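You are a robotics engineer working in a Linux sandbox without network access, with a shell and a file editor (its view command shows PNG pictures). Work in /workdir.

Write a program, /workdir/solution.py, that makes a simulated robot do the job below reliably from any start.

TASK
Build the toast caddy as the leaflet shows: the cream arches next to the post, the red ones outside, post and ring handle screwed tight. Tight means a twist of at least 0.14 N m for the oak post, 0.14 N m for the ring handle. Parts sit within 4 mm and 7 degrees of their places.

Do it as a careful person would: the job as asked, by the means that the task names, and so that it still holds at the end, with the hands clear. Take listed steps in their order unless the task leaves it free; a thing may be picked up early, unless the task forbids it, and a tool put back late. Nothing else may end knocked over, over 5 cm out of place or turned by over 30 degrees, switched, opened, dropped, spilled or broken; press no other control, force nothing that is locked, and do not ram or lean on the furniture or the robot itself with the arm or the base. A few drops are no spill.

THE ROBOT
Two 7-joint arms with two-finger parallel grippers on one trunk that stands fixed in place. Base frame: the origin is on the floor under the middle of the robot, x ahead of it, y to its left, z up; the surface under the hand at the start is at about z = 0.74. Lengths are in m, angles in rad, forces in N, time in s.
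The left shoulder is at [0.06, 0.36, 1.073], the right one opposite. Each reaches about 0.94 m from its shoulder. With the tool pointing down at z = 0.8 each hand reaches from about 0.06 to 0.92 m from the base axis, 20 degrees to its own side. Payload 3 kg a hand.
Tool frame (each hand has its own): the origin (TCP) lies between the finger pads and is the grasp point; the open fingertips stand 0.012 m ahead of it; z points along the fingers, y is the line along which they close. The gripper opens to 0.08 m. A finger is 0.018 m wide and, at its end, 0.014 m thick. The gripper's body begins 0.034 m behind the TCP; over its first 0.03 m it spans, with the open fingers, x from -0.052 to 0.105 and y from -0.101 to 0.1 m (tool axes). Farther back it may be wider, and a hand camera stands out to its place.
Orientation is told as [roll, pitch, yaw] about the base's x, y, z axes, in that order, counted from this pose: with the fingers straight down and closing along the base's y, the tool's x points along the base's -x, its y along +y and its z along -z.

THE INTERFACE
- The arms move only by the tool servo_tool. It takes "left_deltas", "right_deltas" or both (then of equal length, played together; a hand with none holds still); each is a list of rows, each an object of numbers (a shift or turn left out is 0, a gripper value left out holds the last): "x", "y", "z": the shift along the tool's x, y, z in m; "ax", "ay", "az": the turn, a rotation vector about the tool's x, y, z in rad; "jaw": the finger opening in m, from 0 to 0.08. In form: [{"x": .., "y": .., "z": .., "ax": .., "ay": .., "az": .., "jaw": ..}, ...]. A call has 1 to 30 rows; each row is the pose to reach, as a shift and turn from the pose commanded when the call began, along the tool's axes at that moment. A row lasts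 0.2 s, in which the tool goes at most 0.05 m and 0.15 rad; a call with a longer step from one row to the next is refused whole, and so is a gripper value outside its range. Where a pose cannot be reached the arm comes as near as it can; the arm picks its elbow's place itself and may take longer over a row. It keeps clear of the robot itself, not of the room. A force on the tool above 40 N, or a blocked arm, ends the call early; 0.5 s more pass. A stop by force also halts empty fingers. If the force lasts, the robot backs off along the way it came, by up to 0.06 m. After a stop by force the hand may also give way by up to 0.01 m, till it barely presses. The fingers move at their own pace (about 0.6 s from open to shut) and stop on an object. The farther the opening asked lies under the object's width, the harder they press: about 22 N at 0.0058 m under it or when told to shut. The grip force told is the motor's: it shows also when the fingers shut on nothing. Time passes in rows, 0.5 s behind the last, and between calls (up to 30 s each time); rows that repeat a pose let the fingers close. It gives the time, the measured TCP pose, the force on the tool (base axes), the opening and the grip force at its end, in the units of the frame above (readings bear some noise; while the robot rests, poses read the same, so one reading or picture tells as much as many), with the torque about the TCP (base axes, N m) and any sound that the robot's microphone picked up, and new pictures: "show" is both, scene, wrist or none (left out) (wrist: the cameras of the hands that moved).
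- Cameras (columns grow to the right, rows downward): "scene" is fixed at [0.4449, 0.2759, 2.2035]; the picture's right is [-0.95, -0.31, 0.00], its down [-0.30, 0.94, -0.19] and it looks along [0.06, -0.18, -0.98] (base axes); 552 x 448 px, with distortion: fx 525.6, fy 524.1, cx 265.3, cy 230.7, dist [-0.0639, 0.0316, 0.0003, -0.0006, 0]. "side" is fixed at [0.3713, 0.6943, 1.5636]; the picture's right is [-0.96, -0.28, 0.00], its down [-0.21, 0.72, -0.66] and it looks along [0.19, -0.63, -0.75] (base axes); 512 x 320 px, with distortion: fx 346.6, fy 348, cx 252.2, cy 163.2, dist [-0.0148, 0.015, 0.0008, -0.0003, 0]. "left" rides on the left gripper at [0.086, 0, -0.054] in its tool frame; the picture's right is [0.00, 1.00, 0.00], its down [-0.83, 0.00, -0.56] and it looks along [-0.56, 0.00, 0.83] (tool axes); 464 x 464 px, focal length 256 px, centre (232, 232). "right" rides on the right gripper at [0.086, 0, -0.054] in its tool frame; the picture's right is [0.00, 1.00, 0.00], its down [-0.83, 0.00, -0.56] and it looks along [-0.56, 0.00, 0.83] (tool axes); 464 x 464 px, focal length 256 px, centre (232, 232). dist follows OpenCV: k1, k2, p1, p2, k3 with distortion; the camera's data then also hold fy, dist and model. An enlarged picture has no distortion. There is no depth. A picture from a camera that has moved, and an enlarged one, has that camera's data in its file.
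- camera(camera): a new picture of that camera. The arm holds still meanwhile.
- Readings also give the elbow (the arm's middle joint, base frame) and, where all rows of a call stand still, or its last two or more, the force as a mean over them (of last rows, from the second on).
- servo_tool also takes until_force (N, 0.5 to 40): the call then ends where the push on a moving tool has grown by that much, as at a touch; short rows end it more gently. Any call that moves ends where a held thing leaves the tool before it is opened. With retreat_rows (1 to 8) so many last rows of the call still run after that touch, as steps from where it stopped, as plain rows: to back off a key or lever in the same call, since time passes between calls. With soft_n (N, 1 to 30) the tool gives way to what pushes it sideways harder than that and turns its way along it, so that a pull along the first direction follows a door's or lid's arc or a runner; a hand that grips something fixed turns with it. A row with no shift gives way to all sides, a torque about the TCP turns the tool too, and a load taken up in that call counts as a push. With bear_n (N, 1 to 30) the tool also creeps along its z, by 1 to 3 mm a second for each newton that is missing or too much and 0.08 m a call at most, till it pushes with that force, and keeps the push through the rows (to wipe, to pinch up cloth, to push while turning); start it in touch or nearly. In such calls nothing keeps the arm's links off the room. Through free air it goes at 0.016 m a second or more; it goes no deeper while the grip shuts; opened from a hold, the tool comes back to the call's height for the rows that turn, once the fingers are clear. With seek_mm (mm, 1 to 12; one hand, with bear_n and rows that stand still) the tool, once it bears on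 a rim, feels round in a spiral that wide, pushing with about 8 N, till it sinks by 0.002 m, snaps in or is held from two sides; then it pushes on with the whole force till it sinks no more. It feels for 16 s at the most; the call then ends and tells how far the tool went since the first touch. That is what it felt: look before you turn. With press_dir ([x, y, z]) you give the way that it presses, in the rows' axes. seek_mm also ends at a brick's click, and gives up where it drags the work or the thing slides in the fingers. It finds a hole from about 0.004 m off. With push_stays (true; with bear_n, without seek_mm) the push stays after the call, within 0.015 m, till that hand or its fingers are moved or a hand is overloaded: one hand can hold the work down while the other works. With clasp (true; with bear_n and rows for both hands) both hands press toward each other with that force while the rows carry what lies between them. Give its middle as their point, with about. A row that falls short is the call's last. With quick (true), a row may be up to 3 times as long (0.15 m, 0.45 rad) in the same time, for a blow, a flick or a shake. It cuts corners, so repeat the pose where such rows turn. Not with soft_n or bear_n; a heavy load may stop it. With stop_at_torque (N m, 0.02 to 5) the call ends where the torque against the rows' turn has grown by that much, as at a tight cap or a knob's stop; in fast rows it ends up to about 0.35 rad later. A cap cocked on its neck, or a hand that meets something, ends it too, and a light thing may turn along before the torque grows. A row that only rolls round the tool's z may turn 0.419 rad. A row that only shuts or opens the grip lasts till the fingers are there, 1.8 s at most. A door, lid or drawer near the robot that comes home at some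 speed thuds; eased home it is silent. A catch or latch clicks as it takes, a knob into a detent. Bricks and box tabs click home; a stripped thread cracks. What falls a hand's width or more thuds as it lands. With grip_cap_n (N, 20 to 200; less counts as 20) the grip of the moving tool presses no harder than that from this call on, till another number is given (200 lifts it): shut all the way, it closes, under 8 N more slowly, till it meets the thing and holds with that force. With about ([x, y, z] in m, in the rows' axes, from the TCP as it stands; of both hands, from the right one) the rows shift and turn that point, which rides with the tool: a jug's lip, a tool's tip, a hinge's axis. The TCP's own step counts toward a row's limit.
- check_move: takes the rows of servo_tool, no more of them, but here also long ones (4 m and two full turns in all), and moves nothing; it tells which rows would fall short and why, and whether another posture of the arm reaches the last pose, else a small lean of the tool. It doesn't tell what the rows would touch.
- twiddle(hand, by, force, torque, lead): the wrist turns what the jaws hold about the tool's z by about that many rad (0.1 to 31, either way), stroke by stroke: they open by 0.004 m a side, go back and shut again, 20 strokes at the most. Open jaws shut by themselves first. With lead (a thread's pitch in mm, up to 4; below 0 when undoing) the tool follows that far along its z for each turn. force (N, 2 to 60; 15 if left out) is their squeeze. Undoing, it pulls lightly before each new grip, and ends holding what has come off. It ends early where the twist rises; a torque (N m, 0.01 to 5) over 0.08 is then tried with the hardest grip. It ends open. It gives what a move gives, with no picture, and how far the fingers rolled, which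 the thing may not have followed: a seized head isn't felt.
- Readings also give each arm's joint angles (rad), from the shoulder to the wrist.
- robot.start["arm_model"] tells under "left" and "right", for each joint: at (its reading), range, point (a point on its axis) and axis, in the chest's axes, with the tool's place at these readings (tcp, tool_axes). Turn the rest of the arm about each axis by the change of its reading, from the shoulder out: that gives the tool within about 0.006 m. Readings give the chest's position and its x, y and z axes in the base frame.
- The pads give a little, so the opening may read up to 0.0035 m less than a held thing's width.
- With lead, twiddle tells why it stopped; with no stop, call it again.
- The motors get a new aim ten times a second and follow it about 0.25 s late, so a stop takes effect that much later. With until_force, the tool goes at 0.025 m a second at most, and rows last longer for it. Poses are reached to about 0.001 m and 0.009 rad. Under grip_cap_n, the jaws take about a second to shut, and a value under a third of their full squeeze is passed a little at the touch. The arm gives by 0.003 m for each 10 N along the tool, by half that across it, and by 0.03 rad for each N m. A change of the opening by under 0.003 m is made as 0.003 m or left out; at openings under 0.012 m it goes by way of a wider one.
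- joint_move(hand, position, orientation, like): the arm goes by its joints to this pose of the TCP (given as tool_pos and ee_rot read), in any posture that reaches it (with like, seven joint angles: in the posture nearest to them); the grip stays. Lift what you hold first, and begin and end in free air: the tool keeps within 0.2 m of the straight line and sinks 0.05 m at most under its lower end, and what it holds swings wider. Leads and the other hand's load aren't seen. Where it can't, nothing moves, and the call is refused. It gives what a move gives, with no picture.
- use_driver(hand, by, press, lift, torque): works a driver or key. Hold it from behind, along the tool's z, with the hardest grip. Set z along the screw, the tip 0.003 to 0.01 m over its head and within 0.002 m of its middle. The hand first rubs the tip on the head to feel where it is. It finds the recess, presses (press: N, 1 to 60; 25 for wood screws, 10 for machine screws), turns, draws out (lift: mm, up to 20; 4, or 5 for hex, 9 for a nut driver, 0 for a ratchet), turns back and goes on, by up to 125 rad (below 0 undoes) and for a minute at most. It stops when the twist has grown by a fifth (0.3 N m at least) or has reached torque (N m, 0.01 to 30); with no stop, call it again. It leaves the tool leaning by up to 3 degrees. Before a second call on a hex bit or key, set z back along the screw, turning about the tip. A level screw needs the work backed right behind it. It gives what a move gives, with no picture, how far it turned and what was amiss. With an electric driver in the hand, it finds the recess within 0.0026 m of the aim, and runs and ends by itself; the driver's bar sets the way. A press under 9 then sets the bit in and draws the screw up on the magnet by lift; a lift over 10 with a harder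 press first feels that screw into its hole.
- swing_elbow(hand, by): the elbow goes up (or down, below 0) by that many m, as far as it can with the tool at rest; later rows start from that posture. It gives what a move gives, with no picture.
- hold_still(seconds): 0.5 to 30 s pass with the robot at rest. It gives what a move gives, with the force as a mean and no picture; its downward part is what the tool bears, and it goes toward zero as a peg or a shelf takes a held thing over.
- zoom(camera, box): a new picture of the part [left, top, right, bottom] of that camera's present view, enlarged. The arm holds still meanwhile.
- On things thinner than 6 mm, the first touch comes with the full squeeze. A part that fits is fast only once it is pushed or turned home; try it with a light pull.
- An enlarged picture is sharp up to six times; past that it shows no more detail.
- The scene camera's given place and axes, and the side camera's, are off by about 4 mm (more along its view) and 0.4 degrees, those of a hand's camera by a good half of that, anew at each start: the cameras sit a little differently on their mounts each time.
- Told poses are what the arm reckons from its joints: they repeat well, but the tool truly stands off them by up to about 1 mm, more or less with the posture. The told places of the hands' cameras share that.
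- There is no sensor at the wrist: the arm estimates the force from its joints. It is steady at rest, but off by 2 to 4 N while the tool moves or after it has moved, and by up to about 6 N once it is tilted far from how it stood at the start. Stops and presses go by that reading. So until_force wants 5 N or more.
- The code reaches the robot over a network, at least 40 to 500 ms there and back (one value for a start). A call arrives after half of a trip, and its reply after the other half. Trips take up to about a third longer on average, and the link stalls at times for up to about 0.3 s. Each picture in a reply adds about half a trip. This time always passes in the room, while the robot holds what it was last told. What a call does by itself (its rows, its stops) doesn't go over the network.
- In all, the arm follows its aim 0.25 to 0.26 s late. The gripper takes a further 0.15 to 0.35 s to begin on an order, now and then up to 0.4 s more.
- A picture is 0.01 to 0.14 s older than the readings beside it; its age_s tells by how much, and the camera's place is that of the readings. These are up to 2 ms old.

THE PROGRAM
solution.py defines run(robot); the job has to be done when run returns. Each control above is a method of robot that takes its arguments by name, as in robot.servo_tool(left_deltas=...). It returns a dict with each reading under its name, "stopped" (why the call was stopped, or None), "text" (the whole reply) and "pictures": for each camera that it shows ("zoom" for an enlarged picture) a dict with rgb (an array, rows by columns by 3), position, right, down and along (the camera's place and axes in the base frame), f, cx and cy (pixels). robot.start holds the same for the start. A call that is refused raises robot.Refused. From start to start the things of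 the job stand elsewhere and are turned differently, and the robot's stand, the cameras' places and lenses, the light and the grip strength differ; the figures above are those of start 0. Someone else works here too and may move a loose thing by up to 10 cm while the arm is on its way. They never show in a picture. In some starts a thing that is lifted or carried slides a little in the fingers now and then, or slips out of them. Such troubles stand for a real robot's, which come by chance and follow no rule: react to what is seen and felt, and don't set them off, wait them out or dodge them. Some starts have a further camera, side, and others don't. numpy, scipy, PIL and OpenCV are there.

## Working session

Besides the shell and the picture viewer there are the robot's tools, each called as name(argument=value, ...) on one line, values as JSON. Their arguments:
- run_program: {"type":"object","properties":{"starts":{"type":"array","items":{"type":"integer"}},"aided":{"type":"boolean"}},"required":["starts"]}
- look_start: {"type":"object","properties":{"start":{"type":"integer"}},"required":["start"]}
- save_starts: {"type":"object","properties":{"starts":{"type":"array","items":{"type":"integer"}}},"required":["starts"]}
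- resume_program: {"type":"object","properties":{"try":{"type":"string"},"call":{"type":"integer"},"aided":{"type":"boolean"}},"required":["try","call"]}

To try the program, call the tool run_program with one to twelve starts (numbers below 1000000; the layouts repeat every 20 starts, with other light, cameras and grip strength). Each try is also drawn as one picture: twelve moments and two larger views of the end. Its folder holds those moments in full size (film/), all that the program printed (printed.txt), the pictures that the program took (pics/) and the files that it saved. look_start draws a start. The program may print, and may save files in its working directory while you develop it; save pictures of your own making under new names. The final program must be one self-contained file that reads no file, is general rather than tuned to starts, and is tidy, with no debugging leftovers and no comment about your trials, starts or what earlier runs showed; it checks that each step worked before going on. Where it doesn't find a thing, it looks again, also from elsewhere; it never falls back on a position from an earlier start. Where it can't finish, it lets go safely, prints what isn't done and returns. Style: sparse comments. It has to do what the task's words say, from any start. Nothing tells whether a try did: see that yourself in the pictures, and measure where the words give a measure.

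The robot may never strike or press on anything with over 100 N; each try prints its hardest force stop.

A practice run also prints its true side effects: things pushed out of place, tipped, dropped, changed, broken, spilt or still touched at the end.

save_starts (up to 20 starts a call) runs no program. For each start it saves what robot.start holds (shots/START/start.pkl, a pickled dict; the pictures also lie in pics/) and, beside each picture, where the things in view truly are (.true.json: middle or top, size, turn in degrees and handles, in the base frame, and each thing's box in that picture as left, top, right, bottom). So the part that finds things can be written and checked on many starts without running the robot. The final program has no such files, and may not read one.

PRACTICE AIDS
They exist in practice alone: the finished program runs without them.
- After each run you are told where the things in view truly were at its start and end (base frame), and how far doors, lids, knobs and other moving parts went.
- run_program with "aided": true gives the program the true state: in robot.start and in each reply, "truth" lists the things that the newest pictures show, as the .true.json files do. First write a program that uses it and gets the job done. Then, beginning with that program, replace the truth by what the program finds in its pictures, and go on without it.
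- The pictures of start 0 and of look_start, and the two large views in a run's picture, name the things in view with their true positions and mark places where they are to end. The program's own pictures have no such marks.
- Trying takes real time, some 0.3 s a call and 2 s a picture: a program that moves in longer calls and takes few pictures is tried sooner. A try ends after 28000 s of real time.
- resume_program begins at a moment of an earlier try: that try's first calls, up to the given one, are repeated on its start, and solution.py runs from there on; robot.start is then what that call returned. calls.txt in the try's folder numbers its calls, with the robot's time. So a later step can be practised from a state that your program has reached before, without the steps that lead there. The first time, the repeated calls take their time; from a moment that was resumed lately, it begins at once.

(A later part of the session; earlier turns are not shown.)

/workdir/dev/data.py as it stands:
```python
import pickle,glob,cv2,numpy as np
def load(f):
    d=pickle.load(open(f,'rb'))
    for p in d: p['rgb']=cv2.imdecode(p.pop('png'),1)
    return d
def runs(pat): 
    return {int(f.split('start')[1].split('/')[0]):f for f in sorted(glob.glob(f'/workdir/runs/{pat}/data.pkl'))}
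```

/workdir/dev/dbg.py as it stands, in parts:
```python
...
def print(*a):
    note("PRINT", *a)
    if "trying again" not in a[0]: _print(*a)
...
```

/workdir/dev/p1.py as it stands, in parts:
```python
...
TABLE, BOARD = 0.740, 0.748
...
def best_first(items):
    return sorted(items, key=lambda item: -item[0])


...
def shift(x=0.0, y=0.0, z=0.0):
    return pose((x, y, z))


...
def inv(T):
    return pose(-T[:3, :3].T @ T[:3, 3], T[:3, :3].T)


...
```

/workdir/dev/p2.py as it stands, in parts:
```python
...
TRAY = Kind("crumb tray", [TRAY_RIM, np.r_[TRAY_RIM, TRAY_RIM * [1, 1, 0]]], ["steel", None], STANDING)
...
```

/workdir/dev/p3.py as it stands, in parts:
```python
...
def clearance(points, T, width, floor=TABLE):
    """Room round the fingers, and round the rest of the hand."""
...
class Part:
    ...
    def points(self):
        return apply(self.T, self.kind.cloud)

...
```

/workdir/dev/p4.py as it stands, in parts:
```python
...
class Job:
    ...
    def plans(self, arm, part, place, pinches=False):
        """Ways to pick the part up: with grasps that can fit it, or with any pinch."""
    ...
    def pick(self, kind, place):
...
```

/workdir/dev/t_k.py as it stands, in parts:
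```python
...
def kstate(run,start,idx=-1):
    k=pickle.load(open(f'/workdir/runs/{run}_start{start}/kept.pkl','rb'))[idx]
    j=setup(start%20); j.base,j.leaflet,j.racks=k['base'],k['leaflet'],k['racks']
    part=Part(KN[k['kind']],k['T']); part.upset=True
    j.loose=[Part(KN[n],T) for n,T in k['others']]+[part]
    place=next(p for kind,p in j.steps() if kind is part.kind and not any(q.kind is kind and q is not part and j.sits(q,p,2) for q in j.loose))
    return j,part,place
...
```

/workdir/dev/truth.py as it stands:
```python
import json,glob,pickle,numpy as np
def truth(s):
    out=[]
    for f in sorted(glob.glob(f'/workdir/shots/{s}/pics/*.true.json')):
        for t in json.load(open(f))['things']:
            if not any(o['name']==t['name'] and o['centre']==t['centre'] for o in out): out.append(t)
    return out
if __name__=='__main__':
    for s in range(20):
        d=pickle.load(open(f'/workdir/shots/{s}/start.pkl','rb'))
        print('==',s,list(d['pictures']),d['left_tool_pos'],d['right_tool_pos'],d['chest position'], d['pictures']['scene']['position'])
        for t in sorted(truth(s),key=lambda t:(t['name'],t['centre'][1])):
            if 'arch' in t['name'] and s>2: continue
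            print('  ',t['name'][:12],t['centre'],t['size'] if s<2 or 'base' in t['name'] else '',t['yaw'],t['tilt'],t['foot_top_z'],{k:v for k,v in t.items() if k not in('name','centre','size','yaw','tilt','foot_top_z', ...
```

```bash
cd /workdir/dev; cat dbg.py dr.py t_k.py lg.sh build.sh; ./lg.sh 022 44 | tail -60 | cut -c1-220
```

```text
import pickle, time
np.set_printoptions(suppress=True, linewidth=200, precision=1)
SHOTS, LOG, JOB, KEPT, TRUTH = [], [], [], [], [None]
SKIP = (); TW = []; DROP = {}; MOST = 99
_init = Job.__init__
def _new(self, robot):
    _init(self, robot); JOB.append(self); self.drng = np.random.default_rng(int(abs(robot.start["pictures"]["scene"]["position"][0]) * 1e7) + int(robot.start["pictures"]["scene"]["rgb"].sum())); self.due = None; self.drops = 0; self.dropped = {}
Job.__init__ = _new
_vinit = View.__init__
def _vnew(self, picture, arm): _vinit(self, picture, arm); self.raw = picture["rgb"]; self.n = len(SHOTS); SHOTS.append(dict({k: v for k, v in picture.items() if k != "rgb"}, png=cv2.imencode(".png", picture["rgb"])[1], hand=arm.name, tool=arm.tool, width=arm.width, mount=arm.mount, cast=arm.cast, tag="", truth=TRUTH[0]))
View.__init__ = _vnew
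def fmt(x):
    if isinstance(x, (float, np.floating)): return f"{x:.2g}" if abs(x) < 1 else f"{x:.1f}"
    if isinstance(x, np.ndarray): return "[" + " ".join(f"{v:.2f}" if np.abs(x).max() <= 1 else f"{v:.1f}" if np.abs(x).max() < 20 else f"{v:.0f}" for v in x.ravel()) + "]"
    if isinstance(x, (tuple, list)): return "(" + " ".join(map(fmt, x)) + ")"
    return str(x)[:140]
def offsets(D): return D[:3, 3] * 1e3, rotvec(D[:3, :3]) * 1e3
def note(*a, shot=None):
    tag = ""
    if shot:
        for v in shot[0]:
            im = v.raw.copy(); kind, T = shot[1:]
            P = BASE_POINTS[v.shows(apply(T, BASE_POINTS))] if kind is None else outline(v, kind, T)[0]
            for q in v.project(apply(T, P)) if len(P) else (): cv2.circle(im, tuple(int(c) for c in np.clip((q - .5) * 16, -1e5, 1e5)), 14, (255, 0, 255), -1, cv2.LINE_AA, 4)
            cv2.imwrite(f"o{len(LOG):03d}_{v.n}.jpg", im[..., ::-1]); tag += f" #{v.n}"
    LOG.append(f"{len(LOG)} t{JOB[0].state['clock']:.0f} " + " ".join(map(fmt, a)) + tag)
    open("log.txt", "w").write("\n".join(LOG) + "\n")
NAMES = {"cream arch": "tall arch", "red arch": "low arch"}
def keep(job, views, part, near, T):
    true = [t for v in views for t in (SHOTS[v.n]["truth"] or []) if t["name"] == NAMES.get(part.kind.name, part.kind.name)]
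    others = [(p.kind.name, p.T) for p in job.parts(part)]
    true = [t for t in true if all(np.linalg.norm(np.array(t["centre"]) - p.centre) > 0.009 for p in job.parts(part) if p.kind is part.kind)]
    KEPT.append(dict(views=[v.n for v in views], kind=part.kind.name, guess=part.T, near=near, T=T, base=job.base, leaflet=job.leaflet, others=others, racks=job.racks, true=true[:1], line=len(LOG) - 1))
    if true: note("  true", np.array(true[0]["centre"]) * 1e3, "err", round(np.linalg.norm(np.array(true[0]["centre"]) - apply(T, part.kind.centre)) * 1e3), "tilt", true[0]["tilt"], round(np.degrees(np.arccos(np.clip(T[2, 2], -1, 1)))))
    pickle.dump(KEPT, open("kept.pkl", "wb"))
_print = print
def print(*a):
    note("PRINT", *a)
    if "trying again" not in a[0]: _print(*a)
def dump(): pickle.dump(SHOTS, open("data.pkl", "wb"))
def skip(job, kind): return kind.name in SKIP
_call = Job.call
def _c(self, name, **k):
    held = [a for a in self.arms if a.load and a.name + "_deltas" in k]
    if name == "servo_tool" and held and self.due is not None and "until_force" not in k:
        key = held[0].name + "_deltas"; rows = k[key]
        if self.due < len(rows):
            rows = [dict(r) for r in (rows + rows[-1:] * 3)[:min(self.due + 3, 30)]]
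            for r in rows[min(self.due, 27):]: r["jaw"] = min(held[0].width + 0.014, 0.08)
            self.state = self.robot.servo_tool(**{key: rows}); self.due = None; self.drops += 1
            note("DROP", held[0].load.kind.name, held[0].tool[:3, 3] * 1e3)
            self.robot.servo_tool(**{key: [dict(z=0)] * 3})
            k = {key: [dict(jaw=0.0)]}
        else: self.due -= len(rows)
    robot = self.robot
    class Spy:
        def __getattr__(_, n):
            def f(**kk):
                r = getattr(robot, n)(**kk); TRUTH[0] = r.get("truth")
                odd = [l for l in r["text"].split("\n") if not l.startswith(("left_", "right_", "chest", "clock", "truth", "left joints", "right joints")) and "as much as was asked" not in l and not l.startswith("stops so far")]
                if odd and n not in ("zoom", "camera", "check_move"): note("REPLY", n, *odd)
                return r
            return f
    self.robot = Spy()
    try: return _call(self, name, **k)
    finally: self.robot = robot
Job.call = _c
_pick = Job.pick
def _p(self, kind, place):
    self.due = None
    arm = _pick(self, kind, place)
    if self.drops < MOST and not arm.load.upset and self.drng.random() < DROP.get(kind.name, 0):
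        goal = raised(self.base @ place @ inv(arm.grip), 0.9)
        self.due = int(self.drng.integers(0, 0.85 * len(arm.path(self.route(arm, goal))) + 1))
    return arm
Job.pick = _p
_insert = Job.measure
def _i(self, *a): self.due = None; return _insert(self, *a)
Job.measure = _i
DROP = {"oak post": 0.5, "crumb tray": 0.4, "cream arch": 0.3, "red arch": 0.3, "butter pot": 0.5, "jam pot": 0.5, "ring handle": 0.5}
MOST = 6
from t_bad import *
KN={k.name:k for k in NEEDED}
def kstate(run,start,idx=-1):
    k=pickle.load(open(f'/workdir/runs/{run}_start{start}/kept.pkl','rb'))[idx]
    j=setup(start%20); j.base,j.leaflet,j.racks=k['base'],k['leaflet'],k['racks']
    part=Part(KN[k['kind']],k['T']); part.upset=True
    j.loose=[Part(KN[n],T) for n,T in k['others']]+[part]
    place=next(p for kind,p in j.steps() if kind is part.kind and not any(q.kind is kind and q is not part and j.sits(q,p,2) for q in j.loose))
    return j,part,place
def hand(T,w): return apply(T,cloud(hand_pieces(w)[:9],.008,200))
if __name__=='__main__':
    ims=[]
    for run,s,i in (('018',27,-1),('019',52,0),('018',34,-1),('018',28,-1)):
        j,part,place=kstate(run,s,i); t0=time.time()
        P=best_first(p for a in j.arms for p in j.plans(a,part,place,True))
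        print(s,len(P),[(round(p.score,1),p.grasp.width,np.round(clearance(j.points(),part.T@p.pick,p.grasp.opening),4)) for p in P[:4]],round(time.time()-t0))
        ims.append(top(j,part,[hand(part.T@p.pick,p.grasp.opening) for p in P[:1]]))
        t0=time.time(); n=j.nudges(part,place); print('  nudges',len(n),[round(x[0],2) for x in n[:4]],round(time.time()-t0))
        for x in (n[:2]+[None]*2)[:2]: ims.append(top(j,part,[apply(x[1],cloud([SHUT],.004,200)),np.linspace(x[1][:3,3],x[2][:3,3],30)] if x else []))
    sheet(ims,3)
#!/bin/bash
# lg.sh run start [pattern] : condensed log
grep -E "${3:-DROP|PRINT|search|true|put down|hand over|REPLY|FITTED}" /workdir/runs/$1_start$2/log.txt | sed -E 's/; trying again//; s/; the commanded pose is now the measured one//; s/\((-?[0-9.e-]+ ){5,}[0-9.e-]+\)//; s/ #[0-9]+ #[0-9]+ #[0-9]+ #([0-9]+)/ ..#\1/; s/servo_tool //' | awk '/FITTED/ {printf "[%s ok] ", $4; next} /slipped out/ {next} {print}' | cut -c1-${W:-170}
#!/bin/bash
cd /workdir/dev
if [ "$1" = final ]; then cat p1.py p2.py p3.py p4.py | grep -v '#D$' > ../solution.py
else cat p1.py p2.py p3.py p4.py dbg.py "$@" > ../solution.py; fi
python -c "
import time; t=time.time(); exec(open('/workdir/solution.py').read()); __import__('sys').stdout.write('ok\n')"
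14 t76 DROP oak post [619 215 939]
22 t100 search oak post 0.49 [623 158 755] [0.07 -1.00 -0.00]  ..#20
23 t100   true [624 161 753] err 4 tilt 90 90
29 t126 hand over 0
[oak ok] 59 t290 DROP crumb tray [674 -186 840]
67 t323 search crumb tray 0.8 [680 -185 755] [0.03 -0.21 0.98]  ..#40
68 t323   true [681 -184 754] err 2 tilt 17 12
74 t336 PRINT the fingers met something on the way to the crumb tray
81 t362 search crumb tray 0.99 [680 -185 755] [0.03 -0.28 0.96]  ..#47
82 t362   true [681 -184 754] err 2 tilt 17 16
88 t375 PRINT the fingers met something on the way to the crumb tray
95 t412 search crumb tray 0.89 [680 -185 755] [0.02 -0.27 0.96]  ..#54
96 t412   true [681 -184 754] err 2 tilt 17 16
102 t430 PRINT the fingers met something on the way to the crumb tray
109 t459 search crumb tray 1.0 [679 -185 755] [0.03 -0.28 0.96]  ..#61
110 t459   true [681 -184 754] err 2 tilt 17 16
116 t480 PRINT no room to put the crumb tray down
117 t480 PRINT no room to put the crumb tray down
118 t480 PRINT no room to put the crumb tray down
119 t480 PRINT no room to put the crumb tray down
120 t480 PRINT no room to put the crumb tray down
121 t480 PRINT no room to put the crumb tray down
122 t480 PRINT no room to put the crumb tray down
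123 t480 PRINT no room to put the crumb tray down
124 t480 PRINT no room to put the crumb tray down
125 t480 PRINT no room to put the crumb tray down
126 t480 PRINT no room to put the crumb tray down
127 t480 PRINT no room to put the crumb tray down
128 t480 PRINT no room to put the crumb tray down
129 t480 PRINT no room to put the crumb tray down
130 t480 PRINT no room to put the crumb tray down
131 t480 PRINT no room to put the crumb tray down
132 t480 PRINT Not done: the crumb tray could not be fitted. Not fitted: 4 cream arch, 4 red arch, 1 jam pot, 1 butter pot, 2 crumb tray, 1 ring handle
133 t480 PRINT The hands are not clear: no room to put the crumb tray down
```

```bash
cd /workdir/dev; sed -n 55,118p /workdir/runs/022_start44/log.txt | cut -c1-230; cat t_plan.py t_bad.py | head -90; ls /workdir/runs/022_start44 | head -20; ls /workdir/runs/022_start44/film
```

```text
54 t272 chose right crumb tray [684 -283 756] 2.8 1 0.046 [15.0 0.0 17.0] [-0.03 0.02 -1.00]
55 t272   vantage 197 0.93 0.93
56 t276 see 1.0 [-0.8 -0.6 2.7] 2.5 #34
57 t279 see 0.99 [0.82 0.22 -0.92] 0.6 #34 #35
58 t285 grip 0.045 0.47 None
59 t290 DROP crumb tray [674 -186 840]
60 t293 PRINT the crumb tray slipped out of the fingers; trying again
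61 t300   base [0.3 -1.7 -0.2] -0.28 0.89
62 t304   vantage 193 1.1 1.1
63 t307   vantage 196 1.1 1.1
64 t312   vantage 201 1.0 1.0
65 t319   vantage 194 0.96 0.96
66 t323   base [-0.7 1.9 -0.7] 0.36 0.76
67 t323 search crumb tray 0.8 [680 -185 755] [0.03 -0.21 0.98] (0.8 0.75 0.76 0.75 0.74 0.26 0.77 0.21 0.29 0.76 0.17 0.73 0.43) #37 #38 #39 #40
68 t323   true [681 -184 754] err 2 tilt 17 12
69 t323 chose right crumb tray [680 -185 755] 1.9 1 0.046 [15.0 0.0 17.0] [-0.03 0.21 -0.98]
70 t323   vantage 189 0.93 0.93
71 t328 see 0.88 [-4.6 6.1 7.6] 3.6 #41
72 t330 see 0.82 [4.6 -6.5 -6.5] 5.4 #41 #42
73 t334 met [-0.0 0.4 -8.1] [1.5 1.6 -3.1] [0.0 0.6 1.5] [0.01 -0.07 0.06] (-0.0037 0.015)
74 t336 PRINT the fingers met something on the way to the crumb tray; trying again
75 t341   base [0.5 -2.1 -0.1] -0.38 0.89
76 t344   vantage 206 1.1 1.1
77 t348   vantage 191 1.0 1.0
78 t354   vantage 189 1.0 1.0
79 t359   vantage 212 1.0 1.0
80 t362   base [-0.2 2.4 -0.5] 0.26 0.8
81 t362 search crumb tray 0.99 [680 -185 755] [0.03 -0.28 0.96] (0.99 0.89 0.9 0.92 0.89 0.93 0.87 0.17 0.89 0.91 0.08 0.91 0.17) #44 #45 #46 #47
82 t362   true [681 -184 754] err 2 tilt 17 16
83 t362 chose right crumb tray [680 -185 755] 1.3 1 0.046 [15.0 0.0 17.0] [-0.03 0.28 -0.96]
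84 t362   vantage 195 0.87 0.87
85 t367 see 1.0 [-0.21 -0.04 0.67] 1.5 #48
86 t370 see 1.0 [0.12 -0.53 0.49] 0.65 #48 #49
87 t374 met [-0.2 0.2 -8.0] [2.9 -3.6 -1.7] [1.0 -0.1 2.3] [-0.11 0.02 0.05] (-0.0019 0.016)
88 t375 PRINT the fingers met something on the way to the crumb tray; trying again
89 t385   base [0.5 -1.7 -0.0] -0.21 0.86
90 t388   vantage 199 1.1 1.1
91 t393   vantage 194 1.0 1.0
92 t398   vantage 190 1.0 1.0
93 t402   vantage 189 0.99 0.99
94 t412   base [-0.94 0.58 -0.58] 0.17 0.76
95 t412 search crumb tray 0.89 [680 -185 755] [0.02 -0.27 0.96] (0.89 0.84 0.8 0.81 0.82 0.24 0.8 0.31 0.8 0.28 0.8 0.79 0.16) #51 #52 #53 #54
96 t412   true [681 -184 754] err 2 tilt 17 16
97 t418 chose right crumb tray [680 -185 755] 0.57 1 0.046 [-15.0 0.0 18.5] [0.27 0.30 -0.91]
98 t418   vantage 188 0.9 0.9
99 t422 see 1.0 [0.46 -0.11 0.77] 1.6 #55
100 t425 see 0.91 [0.3 -0.2 -1.5] 1.4 #55 #56
101 t429 met [-0.5 0.5 -8.9] [0.4 -3.0 0.0] [0.9 0.1 1.3] [0.03 0.10 0.13] (-0.0025 0.0074)
102 t430 PRINT the fingers met something on the way to the crumb tray; trying again
103 t436   base [0.81 -0.82 0.37] -0.23 0.9
104 t440   vantage 197 1.1 1.1
105 t445   vantage 190 1.0 1.0
106 t449   vantage 194 1.0 1.0
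107 t455   vantage 189 1.0 1.0
108 t459   base [-0.6 1.2 -0.7] 0.29 0.79
109 t459 search crumb tray 1.0 [679 -185 755] [0.03 -0.28 0.96] (1.0 0.94 0.92 0.93 0.93 0.92 0.91 0.91 0.92 0.92 0.93 0.13 0.14) #58 #59 #60 #61
110 t459   true [681 -184 754] err 2 tilt 17 16
111 t463 chose right crumb tray [679 -185 755] 1.9 0 0.074 [0.0 -0.5 9.1] [0.01 0.00 -1.00]
112 t463   vantage 191 0.91 0.91
113 t470 see 1.0 [-0.44 0.21 0.42] 0.88 #62
114 t473 see 1.0 [0.46 0.09 -0.61] 0.38 #62 #63
115 t478 grip 0.074 0.39 None
116 t480 PRINT no room to put the crumb tray down; trying again
117 t480 PRINT no room to put the crumb tray down; trying again
from off import *
from truth import truth
import pickle
class R:
    class Refused(Exception): pass
K={'tall arch':TALL,'low arch':LOW,'jam pot':JAM,'butter pot':BUTTER,'crumb tray':TRAY,'ring handle':RING,'oak post':POST}
def setup(s):
    r=R(); r.start=pickle.load(open(f'/workdir/shots/{s}/start.pkl','rb')); j=Job(r)
    for t in truth(s):
        c=np.array(t['centre']); Y=rz(np.radians(t['yaw']))
        if 'base' in t['name']: j.base=pose(c-[0,0,.015])@Y
        elif 'leaflet' in t['name']: j.leaflet=pose([*c[:2],TABLE])@Y@rz(np.pi/2)@shift(-.0965)
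        elif 'board' in t['name']:
            sx,sy=t['size'][:2]; g=np.mgrid[-sx/2:sx/2:.006,-sy/2:sy/2:.006,0:1].reshape(3,-1).T; j.boards=np.r_[j.boards,apply(pose([*c[:2],.746])@Y,g)]
        elif t['name'] in K:
            k=K[t['name']]
            if k in (TALL,LOW): Y=Y@rz(np.pi/2)
            if k is RING: Y=Y@rx(np.radians(t['tilt']))
            j.loose.append(Part(k,pose(c)@Y@pose(-k.centre)))
    j.racks=[p.T for p in j.loose if p.kind in(TALL,LOW)]
    for a in j.arms: a.reaches=lambda *g:True
    j.park=lambda a:None
    return j
if __name__=='__main__':
  for s in (map(int,sys.argv[1:]) if sys.argv[1:] else range(20)):
    j=setup(s); t0=time.time(); e,r=j.far_end(); out=[f'{r:.3f}']
    if r>REACH+.005: j.base=j.base@shift(-e*min((r-REACH)/.85,.09))
    for kind,place in j.steps():
        plan=next(j.options([p for p in j.loose if p.kind is kind],place),None)
        if not plan: out.append(kind.name[:4]+' NONE'); part=next(p for p in j.loose if p.kind is kind)
        else:
            arm,part=plan.arm,plan.part
            ex='' if plan.fits else f'x{len(j.exchanges(arm,part,inv(plan.pick),plan.grasp.width,place))} w{plan.grasp.width*1e3:.0f} z{(part.T@plan.pick)[2,2]:.2f}'
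            if ex or plan.score<2.4: out.append(f'{kind.name[:2]}{arm.name[0].upper()}:{plan.score:.1f}{ex}')
        j.loose.remove(part); j.fitted.append((kind,place))
    print(s,' '.join(out),f'{time.time()-t0:.0f}s',flush=True)
from t_plan import *
def state(s,name,T,fitted):
    j=setup(s)
    for n,(kind,place) in enumerate(j.steps()):
        part=min((p for p in j.loose if p.kind is kind),key=lambda p:np.linalg.norm(p.centre-(j.base@place)[:3,3]))
        if n==len(fitted): part.T=T; return j,part,place
        j.loose.remove(part); j.fitted.append((kind,place))
def top(j,part,extra=(),R=.16,N=300):
    im=np.full((N,N,3),255,np.uint8); c=part.centre; P=j.points(part); P=P[np.argsort(P[:,2])]
    def px(p): return (int(N/2-(p[1]-c[1])/R*N/2),int(N/2-(p[0]-c[0])/R*N/2))
    for p in P:
        h=np.clip((p[2]-.74)/.1,0,1)**.5; cv2.circle(im,px(p),2,(int(230-230*h),int(230-200*h),int(230-100*h)),-1)
    for p in part.points: cv2.circle(im,px(p),1,(220,0,0),-1)
    for Q in extra:
        for p in Q: cv2.circle(im,px(p),1,(0,160,0),-1)
    cv2.rectangle(im,(0,0),(N-1,N-1),(0,0,0)); return im
if __name__=='__main__':
    bad=pickle.load(open('bad0.pkl','rb'))+pickle.load(open('bad1.pkl','rb')); ims=[]
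    for b in bad:
        j,part,place=state(*b); ims.append(top(j,part)); cv2.putText(ims[-1],f'{b[0]} {part.centre[0]:.2f} {part.centre[1]:.2f}',(3,14),0,.5,(0,0,0))
    sheet(ims,5)
calls.txt
data.pkl
film
film.png
kept.pkl
log.txt
o011_14.jpg
o012_14.jpg
o012_15.jpg
o022_17.jpg
o022_18.jpg
o022_19.jpg
o022_20.jpg
o026_21.jpg
o027_21.jpg
o027_22.jpg
o031_23.jpg
o032_23.jpg
o032_24.jpg
o037_26.jpg
00_0s.png
01_24s.png
02_40s.png
03_68s.png
04_97s.png
05_130s.png
06_160s.png
07_204s.png
08_260s.png
09_325s.png
10_385s.png
11_480s.png
```

```bash
cd /workdir/dev; cat off.py | head -30; cat > t_pd.py <<'E'
from t_k import *
j,part,place=kstate('022',44,-1)
arm=j.arms[1]
P=best_first(p for p in j.plans(arm,part,place,True) if p.grasp.width==0.074)
p=P[0]; print(p.score,p.pick[:3,3],(part.T@p.pick)[:3,2])
arm.load,arm.grasp,arm.grip=part,p.grasp,inv(p.pick); part.origin=part.T
rest = min((r @ spin for r in TRAY.rests for spin in TRAY.spins), key=lambda R: (R @ inv(arm.grip))[2, 2])
T=shift(.45,-.3,TABLE)@rest
print(clearance(j.points(part),T@inv(arm.grip),0.082))
E
python t_pd.py
```

```text
import sys,time,os,re,glob; sys.path.insert(0,'/workdir/dev')
for f in ('p1','p2','p3','p4'): exec(compile(open(f'/workdir/dev/{f}.py').read(),f,'exec'))
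from data import load,runs
np.set_printoptions(suppress=True,linewidth=170,precision=2)
def note(*a,**k): pass
class FA:
    def __init__(s,name): s.name=name; s.mount=np.zeros(6); s.cast=np.zeros(2)
def views_of(d,idx=None):
    arms={h:FA(h) for h in('left','right')}; out=[]
    for p in d:
        if 'mount' in p: arms[p['hand']].mount=p['mount']; arms[p['hand']].cast=p['cast']
    for i in (range(len(d)) if idx is None else idx):
        p=d[i]; a=arms[p['hand']]; a.tool=p['tool']; a.width=p['width']
        v=View(p,a); v.tag=p['tag']; v.truth=p['truth']; v.p=p; v.n=i; out.append(v)
    return arms,out
def overlay(v,items,scale=1):
    im=cv2.resize(v.p['rgb'],None,fx=scale,fy=scale,interpolation=cv2.INTER_CUBIC)
    for kind,T in items:
        P=BASE_POINTS[v.shows(apply(T,BASE_POINTS))] if kind is None else outline(v,kind,T)[0]
        if len(P):
            for q in v.project(apply(T,P)): cv2.circle(im,tuple(int(c) for c in np.clip((q*scale-.5)*16,-1e5,1e5)),12,(255,0,255),-1,cv2.LINE_AA,4)
    return im
def sheet(ims,cols,f='/workdir/dev/m.png'):
    ims=list(ims)
    while len(ims)%cols: ims.append(ims[0]*0)
    cv2.imwrite(f,np.vstack([np.hstack(ims[i:i+cols]) for i in range(0,len(ims),cols)])[...,::-1])
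def flat(v,T,z,x0,x1,y0,y1,res=0.0002):
    g=np.stack(np.meshgrid(np.arange(x0,x1,res)+res/2,np.arange(y1,y0,-res)-res/2),-1)
    return np.clip(sample(v.p['rgb'].astype(np.float32),v.project(apply(T,np.dstack([g,np.full(g.shape[:2],z)])))),0,255)
1.9453405475948802 [ 0.   -0.    0.01] [ 0.01  0.   -1.  ]
(np.float64(-0.0029281754835232005), np.float64(-0.020993605498428585))
```

```bash
cd /workdir/dev; W=190 ./lg.sh 022 59 | tail -50 | head -32; grep -n "slipped\|left the tool\|thud" /workdir/runs/022_start59/log.txt | cut -c1-250 | tail
```

```text
447 t1873   true [341 -21 2] err 1031 tilt 90 103
453 t1898 search red arch 0.085 [704 -591 767] [-0.05 -0.23 0.97]  ..#272
454 t1898   true [341 -21 2] err 1021 tilt 90 14
455 t1898 PRINT no red arch in sight that can be picked up
459 t1931 search red arch 0.16 [717 -637 783] [-0.47 -0.82 -0.32]  ..#277 #278 #279
460 t1931   true [341 -21 2] err 1064 tilt 90 108
466 t1956 search red arch 0.092 [798 -604 772] [0.17 0.82 -0.55]  ..#283
467 t1956   true [341 -21 2] err 1069 tilt 90 123
468 t1956 PRINT no red arch in sight that can be picked up
472 t1985 search red arch 0.27 [608 38 839] [0.24 -0.12 0.96]  ..#288 #289 #290
473 t1985   true [341 -21 2] err 881 tilt 90 16
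479 t2014 search red arch 0.096 [553 -121 781] [-0.63 0.26 0.73]  ..#294
480 t2014   true [341 -21 2] err 814 tilt 90 43
481 t2014 PRINT no red arch in sight that can be picked up
485 t2049 search red arch 0.19 [697 -604 770] [-0.67 -0.09 0.73]  ..#299 #300 #301
486 t2049   true [341 -21 2] err 1028 tilt 90 43
492 t2073 search red arch 0.088 [776 -582 776] [0.22 0.68 -0.70]  ..#305
493 t2073   true [341 -21 2] err 1050 tilt 90 134
494 t2073 PRINT no red arch in sight that can be picked up
498 t2101 search red arch 0.22 [699 -623 797] [-0.77 -0.63 -0.07]  ..#310 #311 #312
499 t2101   true [341 -21 2] err 1060 tilt 90 94
505 t2134 search red arch 0.077 [700 -573 751] [-0.57 0.75 -0.34]  ..#316
506 t2134   true [341 -21 2] err 998 tilt 90 110
507 t2134 PRINT no red arch in sight that can be picked up
511 t2166 search red arch 0.24 [697 -540 790] [-0.92 -0.38 0.10]  ..#321 #322 #323
512 t2166   true [341 -21 2] err 1008 tilt 90 84
518 t2190 search red arch 0.094 [798 -605 769] [0.20 0.86 -0.47]  ..#327
519 t2190   true [341 -21 2] err 1067 tilt 90 118
520 t2190 PRINT no red arch in sight that can be picked up
524 t2219 search red arch 0.15 [737 -613 789] [0.15 -0.13 0.98]  ..#332 #333 #334
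525 t2219   true [341 -21 2] err 1061 tilt 90 12
531 t2244 search red arch 0.084 [803 -592 749] [-0.06 -0.07 1.00]  ..#338
78:77 t437 PRINT the crumb tray slipped out of the fingers; trying again
98:97 t521 REPLY servo_tool heard: thud stopped in row 5 (left hand): the held thing left the tool; the commanded pose is now the measured one
99:98 t526 PRINT the crumb tray slipped out of the fingers; trying again
132:131 t650 PRINT the cream arch slipped out of the fingers; trying again
146:145 t704 REPLY servo_tool stopped in row 3 (left hand): the held thing left the tool; the commanded pose is now the measured one
147:146 t711 PRINT the cream arch slipped out of the fingers; trying again
177:176 t837 PRINT the cream arch slipped out of the fingers; trying again
274:273 t1162 REPLY servo_tool heard: thud stopped in row 22 (left hand): the held thing left the tool; the commanded pose is now the measured one
275:274 t1162 REPLY hold_still heard: thud
276:275 t1172 PRINT the red arch slipped out of the fingers; trying again
```

```bash
cd /workdir/dev; sed -n 262,282p /workdir/runs/022_start59/log.txt | cut -c1-230; awk '$0 ~ /11[56][0-9]\./' /workdir/runs/022_start59/calls.txt | cut -c1-260 | head -20; python - <<'E'
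from truth import truth
for t in truth(19):
    print(t['name'],[round(x,3) for x in t['centre']],t['size'],t['yaw'])
E
```

```text
261 t1127 held 0.86 slid [2.5 -0.3 0.2] [-10 -42 -5] at [1 1 43] [-8 -42 -7] #128 #129
262 t1134 lowered 8.0 [0.2 -0.0 8.2] [-6.2 0.3 0.3] False
263 t1136 REPLY servo_tool right hand out of reach, approached as far as the arm can: row 1 (row 1: the arm is stretched; short by 0.017 m and 0.0 rad)
264 t1138    anchor [0.09 -0.12 0.24] 0.79 #130
265 t1138    anchor [1.1 0.5 -1.0] 0.97 #131
266 t1138 check 0.63 [0.20 0.25 0.63] [1 11 -3140]
267 t1138 FITTED red arch
268 t1144 chose left red arch [518 320 784] 3.4 2 0.005 [31 0 69] [-0.42 -0.01 -0.91]
269 t1144   vantage 178 0.91 0.91
270 t1149 see 0.7 [-3.0 -3.7 -3.4] 0.64 #132
271 t1154 see 0.73 [3.0 4.6 3.3] 2.0 #132 #133
272 t1160 grip 0.0045 0.59 None
273 t1162 REPLY servo_tool heard: thud stopped in row 22 (left hand): the held thing left the tool; the commanded pose is now the measured one
274 t1162 REPLY hold_still heard: thud
275 t1172 PRINT the red arch slipped out of the fingers; trying again
276 t1183   base [0.5 0.8 -1.2] 0.15 0.86
277 t1188   vantage 192 1.1 1.1
278 t1191   vantage 205 1.1 1.1
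279 t1196   vantage 189 1.0 1.0
280 t1204   vantage 205 1.0 1.0
281 t1209   base [1.2 0.1 0.0] 0.15 0.84
596 1154.3 s servo_tool
597 1154.6 s zoom
598 1155.9 s servo_tool
599 1158.9 s servo_tool
600 1160.3 s servo_tool
601 1162.5 s servo_tool
602 1163.9 s check_move
toast caddy base [0.598, -0.044, 0.755] [0.376, 0.136, 0.03] -113.0
tall arch [0.518, 0.286, 0.795] [0.005, 0.118, 0.095] -91.0
tall arch [0.517, 0.216, 0.795] [0.005, 0.118, 0.095] -91.0
low arch [0.518, 0.321, 0.785] [0.005, 0.118, 0.074] -91.0
low arch [0.517, 0.251, 0.785] [0.005, 0.118, 0.074] -91.0
tall arch [0.52, -0.337, 0.795] [0.005, 0.118, 0.095] -90.0
tall arch [0.52, -0.372, 0.795] [0.005, 0.118, 0.095] -90.0
low arch [0.52, -0.302, 0.785] [0.005, 0.118, 0.074] -90.0
low arch [0.52, -0.407, 0.785] [0.005, 0.118, 0.074] -90.0
crumb tray [0.633, 0.282, 0.755] [0.074, 0.046, 0.015] -109.0
butter pot [0.759, 0.256, 0.766] [0.052, 0.052, 0.04] 162.0
crumb tray [0.709, -0.315, 0.755] [0.074, 0.046, 0.015] -59.0
jam pot [0.71, -0.42, 0.768] [0.052, 0.052, 0.04] -90.0
oak post [0.629, 0.362, 0.81] [0.025, 0.025, 0.124] -91.0
ring handle [0.539, -0.487, 0.754] [0.052, 0.025, 0.066] 36.0
teal drying board [0.595, -0.375, 0.753] [0.21, 0.31, 0.026] -90.0
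```

View /workdir/runs/022_start59/film.png

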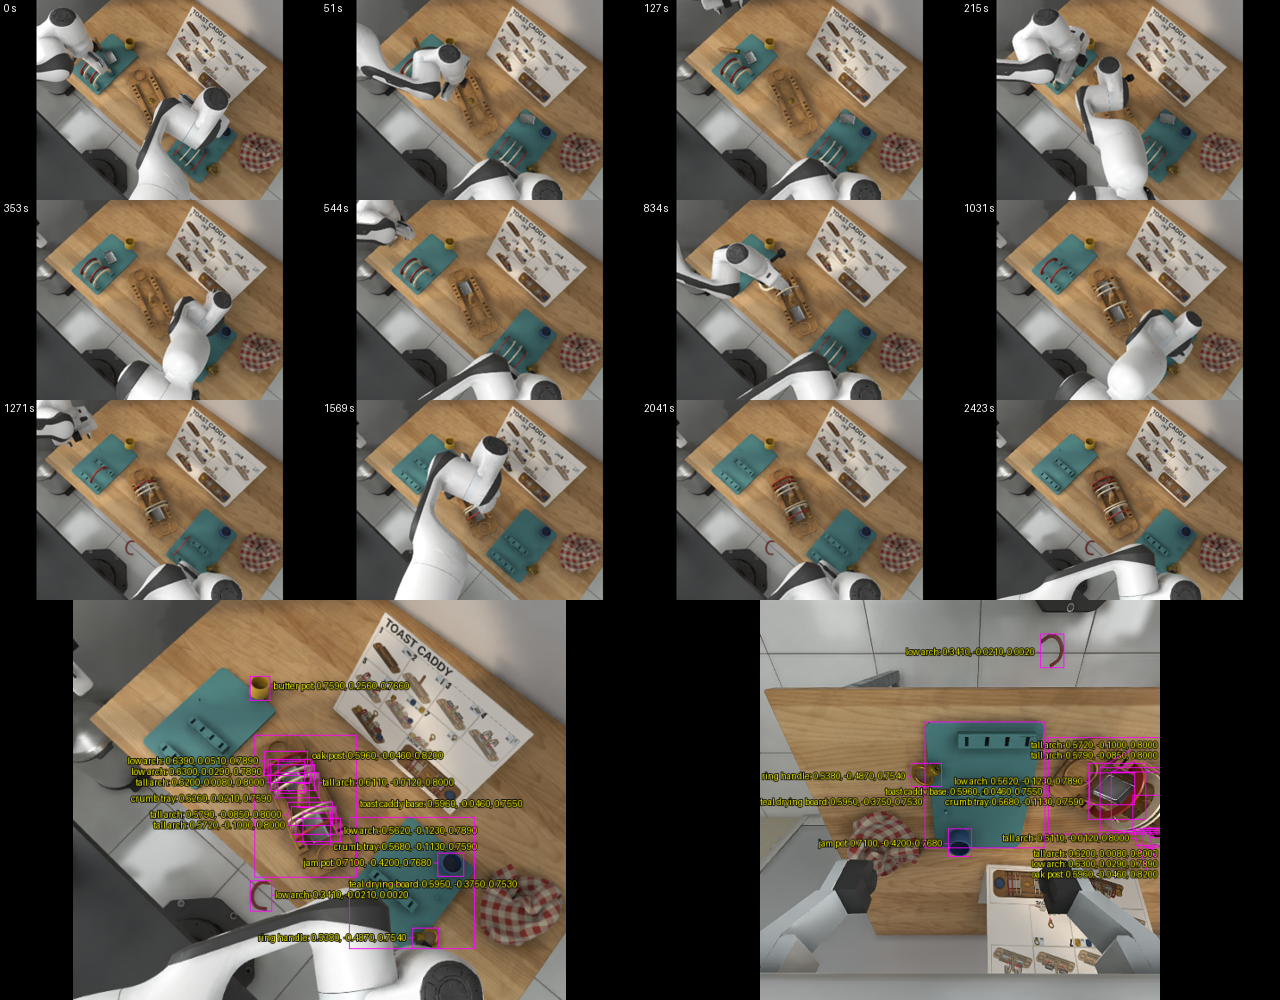

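```bash
cd /workdir/dev; W=130 ./lg.sh 022 57 "DROP|PRINT|put down|hand over|nudge|FITTED|REPLY" | head -70
```

```text
[oak ok] [crumb ok] [crumb ok] 70 t318 DROP cream arch [637 224 1021]
85 t367 hand over 6
[cream ok] 105 t454 DROP cream arch [689 159 999]
120 t507 hand over 6
[cream ok] [cream ok] [cream ok] [red ok] [red ok] [red ok] [red ok] 232 t854 DROP butter pot [638 378 900]
247 t916 put down [650 560 766] 6.4
253 t959 put down [650 560 766] 0.43
259 t998 put down [650 560 766] 1.8
265 t1038 put down [650 560 766] 0.49
271 t1075 put down [650 560 766] 0.48
272 t1084 PRINT the place for the butter pot is out of reach
279 t1116 put down [650 560 766] 1.8
285 t1155 put down [650 560 766] 0.29
291 t1190 put down [650 560 766] 0.53
297 t1227 put down [650 560 766] 0.65
303 t1265 put down [650 560 766] 0.4
304 t1274 PRINT the place for the butter pot is out of reach
311 t1309 put down [650 560 766] 0.21
317 t1345 put down [650 560 766] 0.38
323 t1382 put down [650 560 766] 0.044
329 t1419 put down [650 560 766] 1.4
335 t1455 put down [650 560 766] 0.45
336 t1464 PRINT the place for the butter pot is out of reach
343 t1496 put down [650 560 766] 0.85
349 t1532 put down [650 560 766] 0.13
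355 t1569 put down [650 560 766] 1.9
361 t1607 put down [650 560 766] 0.28
367 t1648 put down [650 560 766] 0.16
368 t1657 PRINT the place for the butter pot is out of reach
375 t1692 put down [650 560 766] 0.15
381 t1728 put down [650 560 766] 0.15
387 t1764 put down [650 560 766] 0.68
393 t1806 put down [650 560 766] 0.39
399 t1846 put down [650 560 766] 0.28
400 t1855 PRINT the place for the butter pot is out of reach
407 t1887 put down [650 560 766] 0.45
413 t1925 put down [650 560 766] 0.016
419 t1963 put down [650 560 766] 0.56
425 t2005 put down [650 560 766] 0.66
431 t2042 put down [650 560 766] 0.3
432 t2051 PRINT the place for the butter pot is out of reach
439 t2083 put down [650 560 766] 2.4
445 t2119 put down [650 560 766] 0.3
451 t2158 put down [650 560 766] 0.36
457 t2196 put down [650 560 766] 0.25
463 t2235 put down [650 560 766] 0.27
464 t2245 PRINT the place for the butter pot is out of reach
471 t2276 put down [650 560 766] 0.2
477 t2313 put down [650 560 766] 1.4
483 t2350 put down [650 560 766] 0.27
489 t2387 put down [650 560 766] 0.36
490 t2387 REPLY stopped in row 5 (left hand): the held thing left the tool
[butter ok] 520 t2480 DROP jam pot [631 -125 899]
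[jam ok] 551 t2590 hand over 0
[ring ok] 595 t2761 PRINT The toast caddy is built.
```

```bash
cd /workdir/dev; W=150 ./lg.sh 022 58 "DROP|PRINT|put down|hand over|nudge|FITTED|REPLY|tight|review" | head -60
```

```text
28 t198 tight 19.2 2/2 8/2 -4/3 -3/4 -5/4 1/4 13/6 -4/7 0/8 -11/8 2/6 1/6 -1/3 0/8 9/7 4/7 28/7 23/6 35/7 30/8 0.024 0.025
[oak ok] [crumb ok] 55 t292 put down [580 -140 747] 2.7
[crumb ok] 76 t380 DROP cream arch [590 -152 999]
91 t435 hand over 4
[cream ok] [cream ok] [cream ok] 139 t602 PRINT the cream arch is not where it was
152 t648 PRINT the cream arch is not where it was
165 t698 PRINT the cream arch is not where it was
177 t742 PRINT the cream arch is not where it was
189 t791 PRINT the cream arch is not where it was
201 t838 PRINT the cream arch is not where it was
213 t889 PRINT the cream arch is not where it was
226 t927 PRINT the cream arch is not where it was
238 t970 PRINT the cream arch is not where it was
257 t1024 PRINT the cream arch is not where it was
269 t1067 PRINT the cream arch is not where it was
281 t1108 PRINT the cream arch is not where it was
[cream ok] [red ok] [red ok] [red ok] [red ok] [butter ok] 404 t1516 DROP jam pot [695 -335 881]
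[jam ok] 434 t1614 DROP ring handle [494 -430 872]
449 t1663 hand over 0
469 t1804 tight 19.0 2/3 11/1 15/2 0/5 -5/5 4/5 17/5 9/4 8/4 -6/4 4/5 -12/6 -8/7 20/6 27/8 36/5 52/8 36/5 0.0095 0.024
[ring ok] 480 t1836 review crumb tray 0.75 [-0.58 0.21 0.04] [8.1 2.8 -10.6]
481 t1836 review crumb tray 0.79 [-1.8 0.2 2.1] [21 44 -9]
482 t1836 review cream arch 0.58 [0.7 0.1 1.0] [-66 -20 -2]
483 t1836 review cream arch 0.43 [0.3 0.0 1.0] [-67 -25 -1]
484 t1836 review cream arch 0.44 [0.2 1.6 0.9] [70 11 -2]
485 t1836 review cream arch 0.46 [-1.0 1.8 0.9] [71 8 -0]
486 t1836 review red arch 0.57 [0.06 0.98 0.79] [6.9 -16.5 1.7]
487 t1836 review red arch 0.65 [-0.76 0.15 0.66] [-4 46 -2]
488 t1836 review red arch 0.46 [-1.4 2.2 0.6] [79 30 2]
489 t1836 review red arch 0.49 [-0.6 1.0 0.0] [-6.1 -10.0 -1.8]
490 t1836 review butter pot 0.71 [-0.66 -0.03 -0.06] [-5.0 -12.3 -5.6]
491 t1836 review jam pot 0.62 [-2.2 0.3 0.3] [-1 24 -11]
492 t1836 review ring handle 0.56 [1.3 -0.4 0.1] [-10 -13 92]
493 t1836 PRINT The toast caddy is built.
```

```bash
cd /workdir/dev; sed -n 238,262p /workdir/runs/022_start57/log.txt | cut -c1-230; echo; sed -n 486,512p /workdir/runs/022_start57/log.txt | cut -c1-200
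```

```text
237 t874   vantage 193 1.0 1.0
238 t879   vantage 197 1.0 1.0
239 t882   base [0.01 -0.62 0.55] 0.062 0.48
240 t882 search butter pot 0.55 [614 447 775] [-0.17 0.99 -0.01] (0 0.53 0.44 0.43 0.15 0.49 0.23 0.42 0.55 0.44 0.54 0.45 0.52 0.53 0.45 0.55 0.45 0.18 0.13 0.54 0.42 0.53 0.45 0.22 0.16) #117 #118 #119 #120
241 t882   true [612 447 774] err 2 tilt 91 91
242 t891 chose left butter pot [614 447 775] 1.5 0 0.052 [0.0 0.0 6.0] [-0.0 -0.0 -1.0]
243 t891   vantage 191 0.87 0.87
244 t905 see 0.71 [3.4 -1.2 -2.3] 1.2 #121
245 t908 see 0.47 [-2.9 -0.4 -1.6] 1.0 #121 #122
246 t914 grip 0.051 0.31 None
247 t916 put down [650 560 766] 6.4
248 t926 chose left butter pot [650 560 764] 1.6 0 0.052 [0.0 0.0 6.0] [0.0 -0.0 -1.0]
249 t926   vantage 194 0.9 0.9
250 t943 see 0.89 [-2.9 0.4 2.6] 1.6 #123
251 t951 see 0.55 [1.0 0.9 1.4] 2.5 #123 #124
252 t957 grip 0.051 0.55 None
253 t959 put down [650 560 766] 0.43
254 t968 chose left butter pot [650 560 768] 1.5 0 0.052 [0.0 0.0 6.0] [-0.00 -0.00 -1.00]
255 t968   vantage 184 0.91 0.91
256 t986 see 0.66 [1.7 0.5 1.8] 4.4 #125
257 t990 see 0.42 [0.7 -0.7 -1.3] 2.0 #125 #126
258 t996 grip 0.051 0.69 None
259 t998 put down [650 560 766] 1.8
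260 t1007 chose left butter pot [650 560 769] 1.5 0 0.052 [0.0 0.0 6.0] [-0.0 -0.0 -1.0]
261 t1007   vantage 206 0.9 0.9

485 t2359   vantage 188 0.91 0.91
486 t2376 see 0.73 [1.6 0.8 0.5] 3.0 #204
487 t2379 see 0.73 [-0.71 -0.50 -0.91] 0.98 #204 #205
488 t2385 grip 0.051 0.9 None
489 t2387 put down [650 560 766] 0.36
490 t2387 REPLY servo_tool stopped in row 5 (left hand): the held thing left the tool; the commanded pose is now the measured one
491 t2391 PRINT the butter pot slipped out of the fingers; trying again
492 t2396   base [-0.51 -0.88 -0.14] -0.17 0.72
493 t2396   vantage 189 1.1 1.1
494 t2400   vantage 191 1.1 1.1
495 t2405   vantage 180 1.0 1.0
496 t2409   vantage 204 1.1 1.1
497 t2414   base [0.48 0.04 0.41] 0.39 0.52
498 t2414 search butter pot 0.76 [672 505 761] [-0.00 -0.01 1.00] (0 0.63 0.76 0.63 0.76 0.76 0.53 0.76 0.63 0.76 0.51 0.29 0.29 0.61 0.75 0.27 0.18 0.76 0.62 0.23 0.16 0.27 0.28 0.52 0.43) #207 #208 
499 t2414   true [672 505 760] err 2 tilt 0 0
500 t2414 chose left butter pot [672 505 761] 3.0 1 0.052 [0 0 34] [-0.01 -0.34 -0.94]
501 t2414   vantage 199 0.89 0.89
502 t2422 see 0.97 [-0.17 -0.51 -0.29] 2.2 #211
503 t2425 see 0.8 [0.09 -0.03 -0.14] 1.6 #211 #212
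504 t2430 grip 0.052 0.37 None
505 t2436   base [0.3 2.2 0.4] -0.39 0.77
506 t2441   vantage 23 0.71 0.71
507 t2445    anchor [0.04 0.49 0.51] 0.67 #214
508 t2445    anchor [-0.2 -2.1 -0.3] 0.67 #215
509 t2445 held 0.59 slid [1.8 -1.1 1.0] [-9.7 5.3 -0.0] at [1 -2 34] [-13.1 5.7 2.5] #214 #215
510 t2451 lowered -2.0 [-0.13 -0.15 0.31] [-0.9 -1.2 -3.9] False
511 t2455    anchor [0.37 -0.17 0.15] 0.72 #216
```

```bash
cd /workdir/dev; sed -n 134,167p /workdir/runs/022_start58/log.txt | grep -v vantage | cut -c1-230; echo; sed -n 278,300p /workdir/runs/022_start58/log.txt | grep -v vantage| cut -c1-200; sed -n 46,58p /workdir/runs/022_start58/log.txt | cut -c1-200
```

```text
133 t592    anchor [0.2 1.9 -0.7] 0.91 #70
134 t592 check 0.79 [-0.70 -0.30 0.88] [-43 -51 -3141]
135 t592 FITTED cream arch
136 t598 chose left cream arch [895 171 787] 3.5 2 0.005 [40 0 85] [0.56 0.07 -0.83]
138 t602 see 0.055 [1.2 -1.1 -0.5] 0.75 #71
139 t602 PRINT the cream arch is not where it was; trying again
140 t609   base [0.8 1.0 0.7] -0.00058 0.85
145 t630   base [-1.4 1.6 -0.1] 0.25 0.24
146 t630 search cream arch 0.68 [838 97 794] [-0.01 0.20 -0.98] (0.22 0.09 0.68 0.13 0.07 0.15 0.05 0.07 0.13 0.21 0.08 0.06 0.07) #73 #74 #75 #76
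147 t630   true [520 202 795] err 334 tilt 0 169
148 t630 chose left cream arch [838 97 794] 1.9 0 0.014 [-52 0 9] [0.23 0.21 -0.95]
150 t644 see 0.46 [-3.8 -2.2 -0.8] 5.8 #77
151 t648 see 0.11 [0.7 -0.8 -5.6] 2.2 #77 #78
152 t648 PRINT the cream arch is not where it was; trying again
153 t652 unwind left [2.2 0.8 -2.5 2.6 0.5 1.2 -0.6]
154 t662   base [0.20 0.59 0.68] 0.024 0.89
159 t687   base [-1.3 0.4 -0.7] 0.013 0.79
160 t687 search cream arch 0.5 [848 110 804] [-0.11 0.99 -0.06] (0.21 0.07 0.5 0.07 0.12 0.17 0.09 0.12 0.05 0.07 0.06 0.1 0.03) #80 #81 #82 #83
161 t687   true [520 202 795] err 340 tilt 0 93
162 t687 chose left cream arch [848 110 804] -0.0028 0 0.005 [-22 0 84] [0.03 -0.76 -0.65]
164 t698 see 0.099 [2.6 2.2 -1.2] 2.9 #84
165 t698 PRINT the cream arch is not where it was; trying again
166 t705   base [0.97 -0.85 0.53] -0.046 0.88

277 t1092   true [520 202 795] err 339 tilt 0 42
278 t1104 chose left cream arch [849 127 829] -0.11 0 0.005 [-52 0 29] [0.44 0.60 -0.66]
280 t1108 see 0.13 [5.4 1.7 8.2] 19.6 #138
281 t1108 PRINT the cream arch is not where it was; trying again
282 t1114   base [0.67 -0.89 0.83] -0.16 0.86
287 t1138   base [-0.92 0.71 -0.59] 0.11 0.76
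288 t1138 search cream arch 0.21 [915 174 772] [0.24 0.10 0.97] (0.08 0.08 0.19 0.21 0.16 0.14 0.09 0.06 0.2 0.09 0.14 0.08 0.08) #140 #141 #142 #143
289 t1138   true [520 202 795] err 397 tilt 0 15
290 t1158   base [0.92 -0.10 0.99] -0.036 0.8
291 t1158 stock cream arch (0.67 [520 202 798] 1.0)
296 t1187   base [-0.62 -0.31 -0.45] -0.0082 0.9
297 t1187 search cream arch 0.82 [520 202 797] [0.00 0.00 1.00] (0.82 0.69 0.63 0.5 0.44 0.36 0.24 0.71 0.49 0.13 0.63 0.18 0.22) #150 #151 #152 #153
298 t1187   true [520 202 795] err 2 tilt 0 0
299 t1187 chose left cream arch [520 202 797] 3.7 2 0.005 [40 0 85] [-0.57 0.00 -0.82]
45 t252    anchor [-0.04 0.54 -0.29] 0.75 #30
46 t252    anchor [-0.37 -0.05 0.69] 0.92 #31
47 t252 check 1 [0.50 0.66 0.60] [10.7 4.3 -8.0]
48 t252 FITTED crumb tray
49 t264 unwind left [-2.3 0.9 2.3 2.6 -0.7 1.4 0.4]
50 t270 chose right crumb tray [611 -262 756] 0.83 0 0.074 [0.0 -10.0 15.5] [0.04 -0.05 -1.00]
51 t270   vantage 204 0.9 0.9
52 t274 see 0.96 [-0.6 1.2 1.6] 3.4 #32
53 t284 see 0.88 [0.28 -0.78 -0.53] 2.3 #32 #33
54 t289 grip 0.073 0.54 None
55 t292 put down [580 -140 747] 2.7
56 t301 chose right crumb tray [579 -140 750] 3.1 1 0.046 [15.0 0.0 17.0] [-0.00 0.00 -1.00]
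57 t301   vantage 194 0.89 0.89
```

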